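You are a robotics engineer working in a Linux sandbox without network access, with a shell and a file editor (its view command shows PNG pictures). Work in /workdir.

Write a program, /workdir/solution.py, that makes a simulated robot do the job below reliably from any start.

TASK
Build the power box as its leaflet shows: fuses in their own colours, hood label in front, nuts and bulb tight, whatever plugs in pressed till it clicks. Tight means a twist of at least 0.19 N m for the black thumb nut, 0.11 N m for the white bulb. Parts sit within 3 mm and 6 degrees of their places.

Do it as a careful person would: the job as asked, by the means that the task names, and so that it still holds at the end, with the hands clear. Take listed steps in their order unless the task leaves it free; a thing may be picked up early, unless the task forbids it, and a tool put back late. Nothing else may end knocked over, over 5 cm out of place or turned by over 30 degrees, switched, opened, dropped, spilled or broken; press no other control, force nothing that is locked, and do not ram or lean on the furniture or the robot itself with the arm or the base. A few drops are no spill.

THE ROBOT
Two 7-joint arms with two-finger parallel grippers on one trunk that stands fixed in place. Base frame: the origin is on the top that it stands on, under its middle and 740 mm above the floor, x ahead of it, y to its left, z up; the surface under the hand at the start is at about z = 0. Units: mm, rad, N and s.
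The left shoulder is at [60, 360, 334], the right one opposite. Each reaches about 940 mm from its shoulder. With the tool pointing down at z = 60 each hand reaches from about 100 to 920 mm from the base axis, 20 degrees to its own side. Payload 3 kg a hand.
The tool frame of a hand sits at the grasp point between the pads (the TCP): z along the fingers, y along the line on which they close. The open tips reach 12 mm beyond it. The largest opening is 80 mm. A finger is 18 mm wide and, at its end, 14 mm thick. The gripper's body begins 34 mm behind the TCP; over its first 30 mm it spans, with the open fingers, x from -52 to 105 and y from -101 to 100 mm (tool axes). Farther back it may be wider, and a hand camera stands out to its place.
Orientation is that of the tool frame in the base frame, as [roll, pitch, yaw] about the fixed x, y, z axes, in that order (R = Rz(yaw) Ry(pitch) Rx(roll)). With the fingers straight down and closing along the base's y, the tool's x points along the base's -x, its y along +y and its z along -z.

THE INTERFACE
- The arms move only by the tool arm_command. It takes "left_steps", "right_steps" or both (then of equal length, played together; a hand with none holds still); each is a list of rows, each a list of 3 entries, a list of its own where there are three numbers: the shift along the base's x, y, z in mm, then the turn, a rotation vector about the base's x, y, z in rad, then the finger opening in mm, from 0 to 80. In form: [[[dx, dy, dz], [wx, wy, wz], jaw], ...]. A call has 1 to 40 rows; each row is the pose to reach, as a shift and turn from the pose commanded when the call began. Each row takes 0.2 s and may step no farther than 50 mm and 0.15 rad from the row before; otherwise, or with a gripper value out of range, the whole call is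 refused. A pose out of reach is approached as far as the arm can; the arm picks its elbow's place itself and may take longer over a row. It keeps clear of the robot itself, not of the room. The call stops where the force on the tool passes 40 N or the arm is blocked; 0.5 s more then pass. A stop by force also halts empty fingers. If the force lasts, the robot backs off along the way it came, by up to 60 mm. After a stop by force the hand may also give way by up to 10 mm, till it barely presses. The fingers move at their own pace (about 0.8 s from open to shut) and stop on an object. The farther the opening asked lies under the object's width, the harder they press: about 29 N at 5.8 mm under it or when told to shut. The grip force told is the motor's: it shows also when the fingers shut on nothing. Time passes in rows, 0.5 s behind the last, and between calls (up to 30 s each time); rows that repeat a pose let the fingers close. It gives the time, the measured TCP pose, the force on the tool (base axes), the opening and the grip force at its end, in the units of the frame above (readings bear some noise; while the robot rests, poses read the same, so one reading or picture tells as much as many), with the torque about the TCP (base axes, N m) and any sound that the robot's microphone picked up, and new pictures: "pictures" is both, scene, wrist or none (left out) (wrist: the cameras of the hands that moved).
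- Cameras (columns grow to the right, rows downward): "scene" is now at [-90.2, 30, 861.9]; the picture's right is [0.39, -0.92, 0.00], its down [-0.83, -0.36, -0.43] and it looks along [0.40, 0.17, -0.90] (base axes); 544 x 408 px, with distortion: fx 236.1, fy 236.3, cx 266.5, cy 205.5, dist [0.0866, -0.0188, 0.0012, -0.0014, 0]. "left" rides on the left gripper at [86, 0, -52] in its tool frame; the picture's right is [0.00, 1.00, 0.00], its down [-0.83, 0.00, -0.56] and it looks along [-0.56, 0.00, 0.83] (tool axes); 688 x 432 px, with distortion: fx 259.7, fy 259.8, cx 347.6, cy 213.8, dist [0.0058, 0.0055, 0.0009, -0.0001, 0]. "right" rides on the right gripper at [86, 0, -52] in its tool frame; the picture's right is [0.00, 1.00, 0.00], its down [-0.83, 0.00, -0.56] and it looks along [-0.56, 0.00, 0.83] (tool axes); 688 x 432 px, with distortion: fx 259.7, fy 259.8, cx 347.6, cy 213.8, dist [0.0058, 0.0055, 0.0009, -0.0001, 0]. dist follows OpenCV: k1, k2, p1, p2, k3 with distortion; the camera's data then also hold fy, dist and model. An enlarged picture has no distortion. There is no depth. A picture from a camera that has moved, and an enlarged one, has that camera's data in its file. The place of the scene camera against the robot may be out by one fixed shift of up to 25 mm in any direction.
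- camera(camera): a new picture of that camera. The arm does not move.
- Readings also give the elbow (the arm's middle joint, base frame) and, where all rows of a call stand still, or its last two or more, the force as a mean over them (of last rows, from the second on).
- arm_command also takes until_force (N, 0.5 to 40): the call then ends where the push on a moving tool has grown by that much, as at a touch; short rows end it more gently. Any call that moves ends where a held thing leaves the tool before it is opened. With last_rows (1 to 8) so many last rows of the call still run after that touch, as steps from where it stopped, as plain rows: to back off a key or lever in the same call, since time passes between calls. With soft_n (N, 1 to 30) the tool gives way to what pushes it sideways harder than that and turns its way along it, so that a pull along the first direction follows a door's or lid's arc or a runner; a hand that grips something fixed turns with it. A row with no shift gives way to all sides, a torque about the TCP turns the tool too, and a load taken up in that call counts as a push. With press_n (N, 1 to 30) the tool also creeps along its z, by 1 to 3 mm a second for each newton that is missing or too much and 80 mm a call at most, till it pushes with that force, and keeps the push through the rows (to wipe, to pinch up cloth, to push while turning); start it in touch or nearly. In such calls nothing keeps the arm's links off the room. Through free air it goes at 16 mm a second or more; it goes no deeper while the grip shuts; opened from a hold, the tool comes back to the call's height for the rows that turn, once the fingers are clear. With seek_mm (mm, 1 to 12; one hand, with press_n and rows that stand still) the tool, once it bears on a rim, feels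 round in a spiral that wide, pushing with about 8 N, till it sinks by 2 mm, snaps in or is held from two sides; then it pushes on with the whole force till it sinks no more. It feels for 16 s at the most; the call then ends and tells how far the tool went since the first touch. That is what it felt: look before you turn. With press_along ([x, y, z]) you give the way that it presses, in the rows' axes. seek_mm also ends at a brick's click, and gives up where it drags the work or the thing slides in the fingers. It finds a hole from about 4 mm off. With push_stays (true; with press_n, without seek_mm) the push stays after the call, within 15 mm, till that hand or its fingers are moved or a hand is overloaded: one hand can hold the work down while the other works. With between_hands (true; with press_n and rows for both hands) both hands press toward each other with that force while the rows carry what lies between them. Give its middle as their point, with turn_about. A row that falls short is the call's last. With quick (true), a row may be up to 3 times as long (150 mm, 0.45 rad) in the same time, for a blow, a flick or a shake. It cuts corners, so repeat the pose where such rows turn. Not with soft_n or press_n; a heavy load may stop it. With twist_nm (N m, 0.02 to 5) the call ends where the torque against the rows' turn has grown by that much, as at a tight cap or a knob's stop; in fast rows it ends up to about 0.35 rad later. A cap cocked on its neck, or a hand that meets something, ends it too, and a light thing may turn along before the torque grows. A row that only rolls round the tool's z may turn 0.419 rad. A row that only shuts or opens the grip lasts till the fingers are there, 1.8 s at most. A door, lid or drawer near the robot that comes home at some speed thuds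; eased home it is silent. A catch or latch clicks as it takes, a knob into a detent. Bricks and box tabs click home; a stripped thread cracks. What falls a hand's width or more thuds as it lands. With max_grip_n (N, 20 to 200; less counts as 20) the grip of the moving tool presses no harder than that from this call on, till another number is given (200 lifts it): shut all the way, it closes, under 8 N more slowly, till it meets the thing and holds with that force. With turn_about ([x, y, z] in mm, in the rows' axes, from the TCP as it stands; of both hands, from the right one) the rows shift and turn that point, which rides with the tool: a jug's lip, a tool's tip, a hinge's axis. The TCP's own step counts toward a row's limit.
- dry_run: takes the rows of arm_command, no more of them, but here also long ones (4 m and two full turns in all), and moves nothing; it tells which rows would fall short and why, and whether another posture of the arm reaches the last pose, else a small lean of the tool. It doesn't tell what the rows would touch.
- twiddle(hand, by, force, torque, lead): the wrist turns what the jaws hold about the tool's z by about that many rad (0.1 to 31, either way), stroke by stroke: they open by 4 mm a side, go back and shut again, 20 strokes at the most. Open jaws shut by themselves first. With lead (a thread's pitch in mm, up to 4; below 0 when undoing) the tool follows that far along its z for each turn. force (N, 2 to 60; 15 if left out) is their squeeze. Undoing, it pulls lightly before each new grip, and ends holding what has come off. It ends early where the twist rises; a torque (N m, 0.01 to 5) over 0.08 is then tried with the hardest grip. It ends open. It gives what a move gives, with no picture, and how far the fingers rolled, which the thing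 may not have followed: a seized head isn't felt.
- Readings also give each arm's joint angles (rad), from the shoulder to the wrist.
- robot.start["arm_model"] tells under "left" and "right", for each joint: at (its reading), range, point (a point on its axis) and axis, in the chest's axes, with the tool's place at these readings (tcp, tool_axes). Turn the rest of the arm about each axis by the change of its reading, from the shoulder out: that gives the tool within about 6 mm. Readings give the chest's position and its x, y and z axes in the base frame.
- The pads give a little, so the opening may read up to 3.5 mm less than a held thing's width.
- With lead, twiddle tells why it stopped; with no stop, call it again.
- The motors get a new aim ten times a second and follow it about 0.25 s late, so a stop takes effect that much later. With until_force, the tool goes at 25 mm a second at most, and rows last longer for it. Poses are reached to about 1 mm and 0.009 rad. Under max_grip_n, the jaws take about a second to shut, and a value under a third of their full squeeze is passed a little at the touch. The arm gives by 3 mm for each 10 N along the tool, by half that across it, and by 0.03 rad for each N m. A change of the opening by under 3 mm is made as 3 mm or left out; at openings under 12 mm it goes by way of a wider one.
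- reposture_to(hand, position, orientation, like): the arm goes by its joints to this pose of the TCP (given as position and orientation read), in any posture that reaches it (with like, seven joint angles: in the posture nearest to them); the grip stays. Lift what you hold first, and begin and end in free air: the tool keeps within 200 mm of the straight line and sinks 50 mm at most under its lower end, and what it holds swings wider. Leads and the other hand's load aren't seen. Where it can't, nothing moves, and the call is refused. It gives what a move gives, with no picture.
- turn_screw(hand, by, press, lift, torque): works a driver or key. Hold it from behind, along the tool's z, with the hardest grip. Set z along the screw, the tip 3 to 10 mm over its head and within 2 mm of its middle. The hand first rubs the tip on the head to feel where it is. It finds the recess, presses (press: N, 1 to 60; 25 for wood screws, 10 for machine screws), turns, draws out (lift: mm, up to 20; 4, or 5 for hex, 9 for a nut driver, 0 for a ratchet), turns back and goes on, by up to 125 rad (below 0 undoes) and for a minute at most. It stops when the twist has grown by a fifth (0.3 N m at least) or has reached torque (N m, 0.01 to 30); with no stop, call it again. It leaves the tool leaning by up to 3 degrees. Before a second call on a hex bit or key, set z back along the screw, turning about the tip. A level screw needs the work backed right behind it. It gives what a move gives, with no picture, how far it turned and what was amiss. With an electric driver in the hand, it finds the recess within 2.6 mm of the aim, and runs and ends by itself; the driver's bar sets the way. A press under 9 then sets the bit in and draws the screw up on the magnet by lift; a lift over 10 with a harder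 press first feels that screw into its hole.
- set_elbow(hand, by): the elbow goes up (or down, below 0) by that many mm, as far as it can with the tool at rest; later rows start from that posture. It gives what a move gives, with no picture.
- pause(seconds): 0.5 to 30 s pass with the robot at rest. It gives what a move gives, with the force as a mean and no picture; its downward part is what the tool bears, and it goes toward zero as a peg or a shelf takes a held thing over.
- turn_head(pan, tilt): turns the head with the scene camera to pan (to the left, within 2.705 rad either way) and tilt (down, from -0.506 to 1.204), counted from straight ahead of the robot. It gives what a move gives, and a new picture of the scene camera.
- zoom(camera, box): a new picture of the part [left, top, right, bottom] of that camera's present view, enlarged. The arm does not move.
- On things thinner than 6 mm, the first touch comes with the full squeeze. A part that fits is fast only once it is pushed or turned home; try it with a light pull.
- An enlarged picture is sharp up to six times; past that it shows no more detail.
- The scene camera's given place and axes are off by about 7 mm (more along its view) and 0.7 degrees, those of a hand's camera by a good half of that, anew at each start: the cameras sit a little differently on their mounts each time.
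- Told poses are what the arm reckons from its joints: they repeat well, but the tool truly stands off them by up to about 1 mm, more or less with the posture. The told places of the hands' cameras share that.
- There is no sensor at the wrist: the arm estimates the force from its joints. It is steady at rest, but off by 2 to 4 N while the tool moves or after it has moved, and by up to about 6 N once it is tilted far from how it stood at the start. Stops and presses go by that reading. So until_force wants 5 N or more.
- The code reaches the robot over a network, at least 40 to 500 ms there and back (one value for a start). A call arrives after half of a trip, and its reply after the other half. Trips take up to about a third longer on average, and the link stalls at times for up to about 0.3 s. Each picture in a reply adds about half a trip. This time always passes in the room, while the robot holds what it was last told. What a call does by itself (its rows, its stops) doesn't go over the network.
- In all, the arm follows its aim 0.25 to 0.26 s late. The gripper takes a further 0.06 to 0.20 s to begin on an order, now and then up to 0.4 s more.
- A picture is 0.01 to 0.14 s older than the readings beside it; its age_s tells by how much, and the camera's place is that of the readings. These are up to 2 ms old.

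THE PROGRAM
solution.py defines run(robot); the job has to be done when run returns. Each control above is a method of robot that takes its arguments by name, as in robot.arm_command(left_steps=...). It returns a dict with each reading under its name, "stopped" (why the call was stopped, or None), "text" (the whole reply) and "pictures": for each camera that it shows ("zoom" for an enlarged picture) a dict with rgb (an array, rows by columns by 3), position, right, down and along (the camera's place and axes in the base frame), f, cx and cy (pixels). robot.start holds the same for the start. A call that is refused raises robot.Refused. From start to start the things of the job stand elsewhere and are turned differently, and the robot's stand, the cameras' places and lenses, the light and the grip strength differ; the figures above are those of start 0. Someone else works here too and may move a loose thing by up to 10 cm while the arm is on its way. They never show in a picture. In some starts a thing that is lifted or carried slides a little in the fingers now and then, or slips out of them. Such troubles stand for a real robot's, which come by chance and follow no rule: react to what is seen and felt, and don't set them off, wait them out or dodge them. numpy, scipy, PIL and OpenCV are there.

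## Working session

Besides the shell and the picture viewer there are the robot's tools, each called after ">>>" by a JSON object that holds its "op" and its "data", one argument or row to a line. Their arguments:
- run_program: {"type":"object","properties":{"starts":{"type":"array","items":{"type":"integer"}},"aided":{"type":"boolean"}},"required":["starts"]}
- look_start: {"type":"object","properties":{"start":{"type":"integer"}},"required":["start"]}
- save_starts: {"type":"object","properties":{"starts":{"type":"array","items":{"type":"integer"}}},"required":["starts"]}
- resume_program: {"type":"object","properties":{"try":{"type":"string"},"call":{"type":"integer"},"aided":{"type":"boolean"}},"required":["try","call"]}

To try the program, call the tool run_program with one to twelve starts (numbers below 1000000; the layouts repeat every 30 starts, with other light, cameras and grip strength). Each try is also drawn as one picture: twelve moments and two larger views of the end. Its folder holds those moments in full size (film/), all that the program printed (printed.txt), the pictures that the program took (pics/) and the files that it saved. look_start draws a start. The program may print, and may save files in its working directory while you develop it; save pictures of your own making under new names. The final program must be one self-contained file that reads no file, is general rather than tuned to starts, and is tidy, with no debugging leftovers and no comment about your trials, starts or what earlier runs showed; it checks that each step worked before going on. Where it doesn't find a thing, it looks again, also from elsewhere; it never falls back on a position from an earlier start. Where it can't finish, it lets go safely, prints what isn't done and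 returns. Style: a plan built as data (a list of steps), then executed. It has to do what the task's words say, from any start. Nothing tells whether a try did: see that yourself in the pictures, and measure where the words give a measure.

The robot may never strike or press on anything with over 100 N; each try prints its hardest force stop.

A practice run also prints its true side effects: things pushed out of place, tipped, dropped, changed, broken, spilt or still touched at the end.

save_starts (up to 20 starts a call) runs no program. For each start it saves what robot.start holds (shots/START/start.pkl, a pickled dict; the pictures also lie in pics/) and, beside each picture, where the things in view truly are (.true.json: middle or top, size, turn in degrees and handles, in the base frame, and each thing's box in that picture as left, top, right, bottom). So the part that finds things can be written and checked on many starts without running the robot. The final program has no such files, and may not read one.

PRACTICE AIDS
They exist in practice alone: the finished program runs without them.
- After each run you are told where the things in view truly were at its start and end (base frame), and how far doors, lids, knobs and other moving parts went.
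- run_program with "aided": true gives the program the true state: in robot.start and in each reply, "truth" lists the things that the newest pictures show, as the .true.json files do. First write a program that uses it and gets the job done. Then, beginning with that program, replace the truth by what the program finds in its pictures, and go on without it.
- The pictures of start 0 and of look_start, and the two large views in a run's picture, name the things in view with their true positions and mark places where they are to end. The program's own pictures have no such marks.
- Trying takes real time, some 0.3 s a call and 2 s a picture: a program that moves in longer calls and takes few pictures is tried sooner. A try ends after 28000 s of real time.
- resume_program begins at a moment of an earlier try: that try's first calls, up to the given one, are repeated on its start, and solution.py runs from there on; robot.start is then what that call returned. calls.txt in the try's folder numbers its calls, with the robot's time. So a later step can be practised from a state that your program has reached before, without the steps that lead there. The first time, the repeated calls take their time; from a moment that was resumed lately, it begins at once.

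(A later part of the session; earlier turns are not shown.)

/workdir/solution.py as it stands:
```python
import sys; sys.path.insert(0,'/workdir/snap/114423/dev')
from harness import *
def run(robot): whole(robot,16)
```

```bash
cd /workdir && ls && wc -l src/*.py && cat dev/go.sh dev/build.sh
```

```text
dev
pics
runs
shots
snap
solution.py
src
start0
   244 src/10_geometry.py
   185 src/20_view.py
    86 src/30_kinematics.py
   233 src/40_parts.py
   228 src/50_search.py
   287 src/60_room.py
   205 src/70_arm.py
   133 src/80_bench.py
   149 src/85_lookout.py
   422 src/90_job.py
  2172 total
#!/bin/bash
# go.sh [state file] [stop] : snapshots src+dev and writes the dev solution.py
S=/workdir/snap/$(date +%H%M%S); mkdir -p $S/dev $S/src; cp /workdir/src/*.py $S/src; cp /workdir/dev/{core,harness,tr,mont}.py $S/dev
if [ -z "$1" -o "$1" = - ]; then B="whole(robot,${2:-16})"; else B="resume(robot,'/workdir/$1',${2:-16})"; fi
cat > /workdir/solution.py <<F
import sys; sys.path.insert(0,'$S/dev')
from harness import *
def run(robot): $B
F
#!/bin/bash
cat /workdir/src/*.py > /workdir/solution.py && python -m pyflakes /workdir/solution.py 2>/dev/null; python -c "import ast;ast.parse(open('/workdir/solution.py').read())" && wc /workdir/solution.py
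```

```bash
cd /workdir && cat src/85_lookout.py src/90_job.py
```

```text
# ---------------------------------------------------------------------------
# Keeping track of things
# ---------------------------------------------------------------------------

LARGE_THINGS = [HOOD, CHASSIS, LEAFLET]
SMALL_THINGS = [PLATE, RACK, *[CELL] * len(WELLS), BULB, STAND, RELAY, BOARD, PLUG, RED_FUSE, BLUE_FUSE, NUT, NUT]
LIKELY = 0.33

# Where to look when a thing isn't near its last place: the point on the table and the camera's height.
OUTLOOKS = [((420, 290), 590), ((420, -290), 590), ((170, 0), 400), ((400, 620), 400), ((400, -620), 400), ((560, 0), 400)]


class Lookout(Bench):
    """A bench that finds its things in the hand cameras' pictures."""

    def __init__(self, robot):
        super().__init__(robot)
        self.outline, self.table_colours = None, {}

    def spots(self, margin, spacing=6):
        """Places on the table, at least `margin` from its edges."""
        grid = np.mgrid[-60:900:spacing, -1000:1000:spacing].reshape(2, -1).T
        return grid[within(self.outline, grid, margin)]

    def survey(self):
        """Looks over the whole table with both cameras and finds everything on it."""
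        for arm in self.arms:
            arm.glide(arm.tool.shifted((-20, 0, 400 - arm.tool.p[2])))
        tints = [self.first_look(arm, np.array([*point, height])) for arm, (point, height) in zip(self.arms, OUTLOOKS)]
        self.outline = table_outline(tints)
        self.fixtures, self.things = [MOUNTS, surroundings(self.outline)], []
        for kind in LARGE_THINGS + SMALL_THINGS:
            find = search(kind, tints, self.spots(60 if kind in LARGE_THINGS else 15), [(t.kind.shape, t.frame) for t in self.things])
            self.things.append(Thing(kind, find.frame, lost=find.likeness < LIKELY))
            for t in tints:
                t.explain(kind.solids if find.likeness > LIKELY else [], find.frame)
                if kind is LARGE_THINGS[-1]:
                    t.confine(self.outline)
        self.things = [t for t in self.things if t.kind.grips or t.kind in LARGE_THINGS or not t.lost]

    def first_look(self, arm, eye):
        """Finds how an arm's camera sits, and takes its view of the table."""
        for shift in (0, 40, -40):
            tool = arm.facing(eye + shift * X, eye * (1, 1, 0), 0)
            self.travel(easiest(self.ways(arm, [tool], 0, 80)))
            if arm.calibrate():
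                break
        view = arm.panorama(3)
        self.table_colours[arm] = table_colour(view)
        return self.tints(arm, view, None)

    def tints(self, arm, view, sought):
        """The colours in a view that the known things don't account for, apart from the one that is sought."""
        tints = Tints(view, self.table_colours[arm])
        if sought and not sought.lost:
            tints.reserve(sought.corners)
        tints.explain(MOUNTS.solids + COLUMNS, Frame())
        if sought:
            for thing in self.things:
                if sought not in (thing, thing.carrier) and not thing.lost:
                    tints.explain(thing.kind.solids, thing.frame)
            tints.confine(self.outline)
        return tints

    def screens(self, thing):
        """The things that may hide part of this one."""
        return [(t.kind.shape, t.frame) for t in self.things if t.is_near(thing, 150) and not t.lost]

    def fit(self, thing, views, cov):
        return fit_edges([(thing.kind.shape, view) for view in views], thing.frame, cov, self.screens(thing))

    def refit(self, thing, views, *covs):
        """Corrects a thing's pose, with the first doubt that lets it fit about as well as any; tells whether it does."""
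        fits = [self.fit(thing, views, cov) for cov in covs]
        fit = next(fit for fit in fits if fit.support > max(other.support for other in fits) - 0.06)
        if fit.support > 0.4:
            thing.put(fit.frame, thing.carrier)
        return fit.support > 0.4

    def is_credible(self, thing, find, caution=0):
        """Whether a find looks enough like the thing, and doesn't float."""
        skin = find.frame(thing.kind.skin)
        return find.likeness > LIKELY + caution and (skin[:, 2] - self.relief(thing).heights(skin, 9)).min() < 12

    def examine(self, arm, thing):
        """Makes sure from near by that a thing lies as was thought, and corrects its pose and its neighbours'."""
        kind, view = thing.kind, arm.look(thing.corners, 50)
        for other in self.things:
            if other.is_near(thing, 30) and not other.carrier and other.kind is not LEAFLET:
                self.refit(other, [view], doubt((3, 3, 1), (0.3, 0.3, 1 + 60 / other.kind.radius)))
        spots = np.mgrid[-30:31:5, -30:31:5].reshape(2, -1).T + thing.middle[:2]
        tints, screens = [self.tints(arm, view, thing)], self.screens(thing)
        cov = doubt((3, 3, thing.height_doubt), (1, 1, 1 + 60 / kind.radius), pivot=thing.middle - thing.frame.p)
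        find = search(kind, tints, spots, screens, [(settled(kind, thing.frame, tints, screens), cov, 0.02)], 1)
        if kind.subtle and kind.alike(thing.frame, kind.twin_of(find.frame), 12, 15):
            find.frame = kind.twin_of(find.frame)
        as_thought = kind.alike(thing.frame, find.frame, 12, 15)
        if not (self.is_credible(thing, find, 0.1) or as_thought and (find.likeness > LIKELY or find.support > 0.5)):
            thing.ghosts.append(thing.frame)
            thing.lose(thing.frame)
            raise Setback(f"the {kind.name} isn't where it was")
        thing.put(kind.nearest(find.frame, thing.frame))
        if not as_thought:
            raise Setback(f"the {kind.name} lies otherwise than was thought")
        return view

    def tell_from_twin(self, thing, view):
        """Looks from very near whether a thing is the other way round than was thought."""
        thought = self.fit(thing, [view], doubt(1, 1))
        twin = fit_edges([(thing.kind.shape, view)], thing.kind.twin_of(thought.frame), doubt(0.4, 0.4), self.screens(thing))
        if twin.support > thought.support + 0.04:
            thing.put(thing.kind.twin_of(thing.frame))
            raise Setback(f"the {thing.kind.name} is turned otherwise than was thought")

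    def overlook(self, point, height, tried):
        """Takes a camera to a new place over a point of the table; returns its arm."""
        target, ways = np.array([*point, 0]), []
        eyes = [target + (dx, dy, height) for dx, dy in itertools.product((0, -130, 130), repeat=2)]
        prices = [np.linalg.norm((eye - target)[:2]) / 100 + 5 * any(np.linalg.norm(eye - other) < 100 for other in tried) for eye in eyes]
        for arm in [arm for arm in self.arms if arm.load] or self.arms:
            tools = [arm.facing(eye, target, bearing) for eye in eyes for bearing in range(0, 360, 45)]
            ways += self.ways(arm, tools, np.repeat(prices, 8) + 2 * arm.parked, arm.jaw)
        way = easiest(ways)
        if way:
            self.go(way)
            tried.append(way.tool(way.arm.camera.p))
        return way and way.arm

    def relocate(self, thing):
        """Looks for a lost thing, first around its last place and then all over the table."""
        kind, last, tried = thing.kind, thing.middle[:2], []
        spots = self.spots(15)
        near = spots[np.linalg.norm(spots - last, axis=1) < 200]
        outlooks = sorted(OUTLOOKS, key=lambda outlook: np.linalg.norm(outlook[0] - last) - outlook[1])
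        for (point, height), region in [*[((last, 260 + kind.radius), near)] * 2, *((outlook, spots) for outlook in outlooks)]:
            arm = len(region) and self.overlook(point, height, tried)
            if not arm:
                continue
            tints = self.tints(arm, arm.panorama(2 if height < 500 else 3), thing)
            for ghost in thing.ghosts[:-1]:
                tints.explain(kind.solids, ghost)
            others = [(t.kind.shape, t.frame) for t in self.things if thing not in (t, t.carrier) and not t.lost]
            find = search(kind, [tints], region, others)
            if self.is_credible(thing, find):
                return thing.put(find.frame)
        thing.ghosts.clear()
        raise Setback(f"the {kind.name} is nowhere to be seen")


# ---------------------------------------------------------------------------
# Handling parts
# ---------------------------------------------------------------------------

TIPS = 11.3
DETOUR = 2.5
REST_AREAS = [(430, 0), (400, 200), (400, -200), (280, 0), (480, 400), (480, -400)]


class Handler(Lookout):
    """A lookout that takes things up, puts them down and pushes on them."""

    def reach_for(self, thing, way):
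        """Brings the open fingers around a thing, steering by the camera."""
        arm, kind, hold = way.arm, thing.kind, thing.frame.inv @ way.tool
        self.go(way, HOVER)
        views = [] if thing.carrier else [self.examine(arm, thing)]
        if views and not self.room(arm, thing).fits_hand(*stacked([thing.frame @ hold]), way.jaw, 1, 0)[0]:
            raise arm.failure(way.tool, f"there is too little room at the {kind.name}")
        for height, shift in ((HOVER, 2), (22, 1))[len(views):]:
            arm.move(Frame([*(thing.frame @ hold).p[:2], arm.tool.p[2]], (thing.frame @ hold).R))
            arm.move((thing.frame @ hold).raised(height))
            views.append(arm.look(thing.corners))
            cov = doubt((shift, shift, min(shift, thing.height_doubt)), (0.5, 0.5, 1), pivot=thing.middle - thing.frame.p)
            if kind.subtle:
                self.tell_from_twin(thing, views[-1])
            if not self.refit(thing, views, cov):
                thing.lose(thing.frame)
                raise arm.failure(way.tool, f"the {kind.name} doesn't show as it should")
        arm.settle((thing.frame @ hold).raised(22))
        if arm.feel(thing.frame @ hold, 10, 8) and not arm.is_at(thing.frame @ hold, 2):
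            raise arm.failure(way.tool, f"the fingers met something at the {kind.name}")
        arm.settle(thing.frame @ hold)

    def take(self, thing, way):
        arm = way.arm
        self.reach_for(thing, way)
        arm.set_jaw(0)
        if abs(arm.opening + JAW_ROOM - way.jaw) > 4.5:
            arm.set_jaw(way.jaw)
            thing.lose(thing.frame)
            raise arm.failure(way.tool, f"the fingers didn't get hold of the {thing.kind.name}")
        across = arm.tool.R[:, 1]
        thing.put(thing.frame.shifted(across * (across @ (arm.tool.p - thing.middle))), arm)
        arm.load = thing
        arm.move(arm.tool.raised(HOVER))
        self.check_hold(arm, 0.5)

    def check_hold(self, arm, shift=0.12):
        """Sees how the load sits in the fingers, in which it may have slid."""
        thing, R, pivot = arm.load, arm.tool.R, arm.tool.p - arm.load.frame.p
        spreads = (shift, 2 * shift), ((0.8, 0.4, 0.8), (1, 2, 1)), ((3, 0.6, 4), (2, 9, 2))
        return self.refit(thing, [arm.look(thing.corners)], *(doubt(*spread, R, pivot) for spread in spreads))

    def release(self, arm, carrier=None):
        """Opens the fingers and lifts them clear."""
        thing, arm.load = arm.load, None
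        thing.put(thing.frame, carrier)
        arm.set_jaw(arm.opening + JAW_ROOM + 0.5)
        arm.move(arm.tool.raised(HOVER - 10))

    def way_to_leave(self, arm, frame, rise=HOVER):
        """The easiest way to bring the load to a pose as it is held now."""
        holds = Holds(arm.load.kind, [(arm.load.local.inv, arm.opening + JAW_ROOM, 0)])
        return easiest(Stop(holds, frame, {arm: self.room(arm)}, rise).all_ways())

    def rests(self, thing):
        """Poses in which a thing could be put down on free parts of the table, each with a price."""
        kind, relief, spots = thing.kind, self.relief(thing), self.spots(70 + thing.kind.radius / 2, 25)
        for stances, price in ((([np.eye(3)][kind.shaky:] + list(kind.lying[:1])), 0), ([np.eye(3)][:kind.shaky], 20)):
            turns = [about(Z, yaw) @ R for R in stances for yaw in range(0, 360, 30) if R[2, 2] != 1 or yaw < 360 / kind.symmetry]
            for middle, R in itertools.product(REST_AREAS, turns):
                skins = kind.resting(0, 0, R)(kind.skin[::3]) + np.c_[spots, np.zeros(len(spots))][:, None]
                free = np.array([~relief.heights(skins, margin).any(1) for margin in (16, 40, 62, 110)])
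                merit = np.where(free[0], free.sum(0) - np.linalg.norm(spots - middle, axis=1) / 70, -np.inf)
                if np.isfinite(merit.max()):
                    yield kind.resting(*spots[merit.argmax()], R), price

    def set_down(self, way):
        """Puts the load on the table, where the way ends."""
        arm, thing = way.arm, way.arm.load
        rest = way.tool @ thing.local
        self.go(way, HOVER)
        sure = self.check_hold(arm)
        goal = rest @ thing.local.inv if sure and thing.kind.alike(way.tool @ thing.local, rest, 5, 5) else way.tool
        arm.feel(goal.raised(-3), 3)
        self.release(arm)
        thing.put(thing.kind.resting(*thing.middle[:2], rest.R))
        if not self.refit(thing, [arm.look(thing.corners, 20)], doubt((3, 3, 0.7), (1, 1, 3))):
            thing.lose(thing.frame)

    def put_aside(self, arm, goal=None):
        """Puts the load on the table, if possible so that it can be carried on to the goal's stops from there."""
        thing, rooms, best = arm.load, self.rooms(arm.load), (np.inf, None)
        for count, (rest, price) in enumerate(self.rests(thing)):
            way = price < best[0] and self.way_to_leave(arm, rest)
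            if way and way.cost + price < best[0]:
                onward = best_transfer(stops(thing.kind, rest, rooms), goal, best[0] - way.cost).cost if goal and not price else 0
                best = min(best, (way.cost + price + min(onward, 15), way), key=lambda option: option[0])
            if best[0] < 4 + count / 3:
                break
        if best[1] is None:
            raise Setback(f"there is no place to put the {thing.kind.name} down")
        self.set_down(best[1])

    def detour(self, thing, start, goal, bound):
        """The first half of the cheapest way to the goal by a place on the table, at the cost of the whole."""
        rooms, best = self.rooms(thing), Transfer()
        for count, rest in enumerate(rest for rest, price in self.rests(thing) if not price):
            between, limit = stops(thing.kind, rest, rooms), min(bound, best.cost) - DETOUR
            first = best_transfer(start, between, limit)
            if first.take:
                cost = first.cost + min(best_transfer(between, goal, limit - first.cost).cost, 40) + DETOUR
                best = min(best, Transfer(cost, first.take, first.leave), key=lambda transfer: transfer.cost)
            if min(bound, best.cost) < 8 + count / 2:
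                break
        return best

    def touch(self, thing):
        """Brings the shut fingers down on top of a thing; returns their arm."""
        def top():
            return np.r_[thing.middle[:2], thing.corners[:, 2].max()]

        leans = [(about(Z, yaw) @ about(Y, 180 + pitch), pitch) for pitch in (0, 20, -20, 40, -40) for yaw in range(0, 360, 15)]
        tools = [Frame(top() - R @ (7 * np.sign(R[2, 0]) * -bool(pitch), 0, TIPS), R) for R, pitch in leans]
        prices = [abs(pitch) / 10 for _, pitch in leans]
        way = easiest([way for arm in self.arms for way in self.ways(arm, tools, prices, 0, thing, HOVER)])
        if way is None:
            thing.lose(thing.frame)
            raise Setback(f"the {thing.kind.name} is out of reach")
        arm, planned = way.arm, top()
        self.go(way, HOVER)
        if not thing.carrier:
            self.examine(arm, thing)
        self.refit(thing, [arm.look(thing.corners)], doubt(1.5, 1))
        goal = way.tool.shifted(top() - planned)
        arm.move(goal.raised(12))
        arm.feel(goal.raised(-6), 3)
        return arm

    def free(self, thing):
        """Slides a thing that the fingers can't get around to where there is more room."""
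        def crowding(shift):
            stop = Stop(thing.kind.holds[1], thing.frame.shifted(shift), rooms)
            return min(stop.family_costs(arm).min() for arm in rooms)

        arm, rooms = self.touch(thing), self.rooms(thing)
        room, skin, shares = rooms[arm], thing.frame(thing.kind.skin), np.linspace(0.15, 1, 7)[:, None]
        shifts = [length * about(Z, bearing)[:, 0] for length in (30, 55) for bearing in range(0, 360, 30)]
        shifts = [shift for shift in shifts if room.over(skin + (shares * shift)[:, None], 1.5, -3).all()
                  and np.isfinite(room.crowding(arm.tool.p + shares * shift, np.tile(arm.tool.R, (7, 1, 1)), 0)).all()]
        if shifts:
            shift = min(shifts, key=crowding)
            arm.press(6, rows=2)
            arm.press(6, shift[:2], rows=14)
            thing.put(thing.frame.shifted(shift))
        arm.move(arm.tool.raised(HOVER))
        self.examine(arm, thing)


# ---------------------------------------------------------------------------
# The job
# ---------------------------------------------------------------------------

@dataclass(frozen=True)
class Step:
    """One part goes into its seat in the host's frame; `mouth` mm above the seat it meets the rim.

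    It may have to click home, or be screwed down a thread of some `pitch` and tightened with a `twist` in N m.
    One that `covers` its host hides it from the camera on the way."""
    name: str
    part: Kind
    host: Kind
    seat: Frame
    mouth: float
    clicks: bool = False
    pitch: float = 0
    twist: float = 0
    covers: bool = False

    @property
    def rise(self):
        """How far above its seat the part is clear of the host."""
        return max(HOVER, self.host.shape.corners[:, 2].max() + 15 - self.seat.p[2])


PLAN = [
    *(Step(f"cell {k + 1} into its well", CELL, CHASSIS, flat(x, y, 14), 18) for k, (x, y) in enumerate(WELLS)),
    Step("red fuse into the red holder", RED_FUSE, CHASSIS, flat(78, -42, 18), 12, clicks=True),
    Step("blue fuse into the blue holder", BLUE_FUSE, CHASSIS, flat(78, 42, 18), 12, clicks=True),
    Step("relay into its socket", RELAY, CHASSIS, flat(78, 0, 18), 12, clicks=True),
    Step("charger board into its slot", BOARD, CHASSIS, flat(119.1, 0, 14), 16, clicks=True),
    Step("contact plate over the studs", PLATE, CHASSIS, flat(-40, 0, 82), 18.5),
    *(Step(f"thumb nut {k + 1} onto its stud", NUT, CHASSIS, flat(x, 0, 88), 12.5, pitch=1, twist=0.32)
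      for k, x in enumerate(STUDS)),
    Step("hood on, label in front", HOOD, CHASSIS, flat(0, 0, 14), 8, clicks=True, covers=True),
    Step("plug into MAIN", PLUG, HOOD, flat(92, 0, 107), 14.5, clicks=True),
    Step("bulb into LAMP", BULB, HOOD, flat(-92, 0, 108), 16.5, pitch=3, twist=0.2)]

PUSHES = (16, 24, 30, 30)
MOVES_PER_STEP = 30


class Builder(Handler):
    """Carries out steps, each move chosen from how things stand."""

    def __init__(self, robot):
        super().__init__(robot)
        self.built, self.clicked = [], []

    def seat(self, step):
        return self.first(step.host).frame @ step.seat

    def goal(self, step, thing):
        return stops(step.part, self.seat(step), self.rooms(thing), step.rise)

    def sits(self, step, thing, proud=0):
        """Whether a thing is in the step's seat, or at most `proud` mm straight above it."""
        seat = self.seat(step)
        return step.part.alike(seat.raised(np.clip((thing.frame.p - seat.p)[2], 0, proud)), thing.frame, 2.8, 6)

    def carry_out(self, step):
        """Works at a step until it is done; tells whether it is."""
        for _ in range(MOVES_PER_STEP):
            try:
                if self.advance(step):
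                    return True
            except Setback as setback:
                print(f"{step.name}: {setback}")
        return False

    def advance(self, step):
        """Makes the next move toward a step; tells whether that has finished it."""
        host = self.first(step.host)
        spare = [thing for thing in self.things if thing.kind is step.part and thing not in self.built]
        for thing in (host, *spare):
            if thing.lost:
                self.relocate(thing)
                if thing is not host and self.sits(step, thing, step.mouth - 2):
                    thing.put(thing.frame, host)
        thing = next((thing for thing in spare if thing.carrier), None)
        if thing is None:
            self.fetch(step, spare)
        elif thing.carrier is host:
            self.finish(step, thing)
        else:
            self.deliver(step, thing)
        return thing in self.built

    def fetch(self, step, spare):
        """Takes up the handiest spare part; one that can't go straight to its seat is put down where it can."""
        options, bound = [], np.inf
        for thing in sorted(spare, key=lambda thing: np.linalg.norm(thing.middle - self.seat(step).p)):
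            ends = stops(step.part, thing.frame, self.rooms(thing)), self.goal(step, thing)
            options.append((best_transfer(*ends, bound), thing, ends))
            bound = min(bound, options[-1][0].cost)
            if bound < 3:
                break
        direct, thing, ends = min(options, key=lambda option: option[0].cost)
        around = self.detour(thing, *ends, direct.cost) if direct.cost > 10 else Transfer()
        if around.cost < min(direct.cost, 60):
            arm, rest = around.take.arm, around.leave.tool @ around.take.tool.inv @ thing.frame
            self.take(thing, around.take)
            way = self.way_to_leave(arm, rest)
            self.set_down(way) if way else self.put_aside(arm, ends[1])
        elif direct.cost < 30:
            if step.covers:
                self.go(direct.leave, HOVER)
                self.check_host(direct.leave.arm, self.first(step.host))
            self.take(thing, direct.take)
        else:
            self.free(thing)

    def check_host(self, arm, host):
        spreads = ((2, 2, 1), (0.3, 0.3, 0.7)), ((12, 12, 1.5), (0.3, 0.3, 5))
        if not self.refit(host, [arm.look(host.corners)], *(doubt(*spread) for spread in spreads)):
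            host.lose(host.frame)
            raise Setback(f"the {host.kind.name} isn't where it was")

    def deliver(self, step, thing):
        """Brings the part in the hand into its seat, and presses it home unless it is to be screwed."""
        arm, host = thing.carrier, self.first(step.host)
        way = self.way_to_leave(arm, self.seat(step), step.rise)
        if way is None or way.cost > 25:
            return self.put_aside(arm, self.goal(step, thing))
        seat = host.frame.inv @ way.tool @ thing.local
        self.go(way, step.rise)
        if not self.check_hold(arm):
            self.put_aside(arm, self.goal(step, thing))
            raise Setback(f"the {step.part.name} had shifted in the fingers")
        if not step.covers:
            self.check_host(arm, host)
        tool = host.frame @ seat @ thing.local.inv
        if not (tool.is_near(way.tool, 15, 6) and self.room(arm).fits_hand(*stacked([tool]), way.jaw, 1, 0)[0]):
            raise Setback("the way in isn't as planned")
        arm.clicked = False
        if not self.enter(step, arm, host, seat):
            arm.failures.append(way.tool)
            self.put_aside(arm, self.goal(step, thing))
            if step.part.subtle and not thing.lost:
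                thing.put(step.part.twin_of(thing.frame))
            raise Setback(f"the {step.part.name} didn't go in")
        if not step.twist:
            self.push_home(step, arm, thing, host.frame @ seat @ thing.local.inv)
        self.release(arm, host)
        self.inspect(step, arm, thing)

    def enter(self, step, arm, host, seat):
        """Lowers the load past the rim of its seat, feeling for the way in if need be; tells whether it is in."""
        def above(height):
            return (host.frame @ seat).raised(height) @ arm.load.local.inv

        def is_under(height):
            return arm.tool.p[2] < above(height).p[2]

        arm.move(above(step.rise))
        for seek in (0, 3, 5):
            if arm.feel(above(step.mouth + 3), 10, 8) and not is_under(step.mouth + 5):
                break
            if not step.covers:
                place = host.frame @ seat
                self.refit(host, [arm.look(place(step.part.shape.corners))],
                           doubt((1, 1, 0.5), (0.2, 0.2, 0.3), pivot=place.p - host.frame.p))
            arm.settle(above(step.mouth + 2.5))
            arm.feel(above(-2))
            if seek and not is_under(step.mouth - 2):
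                arm.press(10, seek_mm=seek)
            if is_under(step.mouth - 2):
                return True
            arm.move(arm.tool.raised(5))
            self.check_hold(arm)
        return False

    def push_home(self, step, arm, thing, over):
        """Pushes down, harder and harder until the click if there is one, keeping the tool over a pose."""
        for force in PUSHES if step.clicks else (8,):
            if not arm.clicked and (step.clicks or arm.tool.p[2] > over.p[2] + 2.5):
                arm.press(force, np.clip(over.p - arm.tool.p, -1, 1)[:2])
        if arm.clicked:
            self.clicked.append(thing)

    def inspect(self, step, arm, thing):
        """Looks whether a part that the fingers have just left is in its seat, or at least on the way in."""
        host = self.first(step.host)
        if thing in self.clicked:
            return thing.put(step.part.nearest(self.seat(step), thing.frame), host)
        view = arm.look(thing.corners, 25)
        self.refit(host, [view], doubt((1, 1, 0.5), (0.2, 0.2, 0.3), pivot=thing.frame.p - host.frame.p))
        if not self.refit(thing, [view], doubt(0.7, 0.7), doubt(2.5, 3)):
            thing.lose(thing.frame)
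        elif not self.sits(step, thing, step.mouth - 2):
            thing.put(thing.frame)

    def finish(self, step, thing):
        """Screws a part down or pushes it home where that is still to do, and makes sure that it sits."""
        if step.twist:
            self.screw(step, thing)
        elif thing not in self.clicked and (step.clicks or not self.sits(step, thing)):
            arm = self.touch(thing)
            arm.clicked = False
            self.push_home(step, arm, thing, arm.tool.raised(-step.mouth))
            arm.move(arm.tool.raised(HOVER))
            self.inspect(step, arm, thing)
        if thing.lost or not self.sits(step, thing):
            thing.local, thing.carrier = thing.frame, None
            raise Setback(f"the {step.part.name} doesn't sit as it should")
        thing.put(step.part.nearest(self.seat(step), thing.frame), thing.carrier)
        self.built.append(thing)

    def screw(self, step, thing):
        """Turns a part down its thread from straight above until it is tight."""
        ways = Stop(step.part.holds[0], thing.frame, self.rooms(thing)).all_ways()
        if not ways:
            raise Setback(f"there is no room to turn the {step.part.name}")
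        way = min(ways, key=lambda way: way.effort + roll_cost(way, ways))
        arm, hold = way.arm, thing.frame.inv @ way.tool
        self.reach_for(thing, way)
        for _ in range(8):
            turns = np.clip((thing.frame.p - self.seat(step).p)[2] / step.pitch + 1, 1, 2.5 / step.pitch)
            stopped = arm.order("twiddle", hand=arm.side, by=2 * np.pi * max(turns, 1), force=12, torque=step.twist, lead=0.5)
            arm.jaw = min(arm.opening, 80)
            self.refit(thing, [arm.look(thing.corners)], doubt((0.7, 0.7, 2), 0.7))
            if stopped:
                break
            upright = Frame(thing.frame.p, self.seat(step).R)
            arm.settle(step.part.nearest(upright, arm.tool @ hold.inv) @ hold)
        arm.move(arm.tool.raised(HOVER))
        if "twist" not in stopped:
            raise arm.failure(way.tool, f"the {step.part.name} didn't get tight")
        self.inspect(step, arm, thing)

    def let_go(self):
        """Leaves both hands empty and clear of everything."""
        for arm, _ in itertools.product(self.arms, range(3)):
            try:
                if arm.load:
                    self.put_aside(arm)
            except Setback as setback:
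                print(f"letting go: {setback}")
        for arm in self.arms:
            if not arm.parked and not arm.load:
                arm.glide(arm.tool.raised(HOVER))


def roll_cost(way, ways):
    """The mean cost of the poses that the tool passes when it rolls a quarter turn to either side."""
    near = [other.cost for other in ways if other.arm is way.arm and other.tool.R[:, 0] @ way.tool.R[:, 0] > -0.1]
    return (sum(near) + 12 * (ROUND // 2 + 1 - len(near))) / (ROUND // 2 + 1)


def run(robot):
    builder, todo = Builder(robot), list(PLAN)
    try:
        builder.survey()
        while todo and builder.carry_out(todo[0]):
            print(f"done: {todo.pop(0).name}")
    finally:
        builder.let_go()
        for step in todo:
            print(f"NOT DONE: {step.name}")
```

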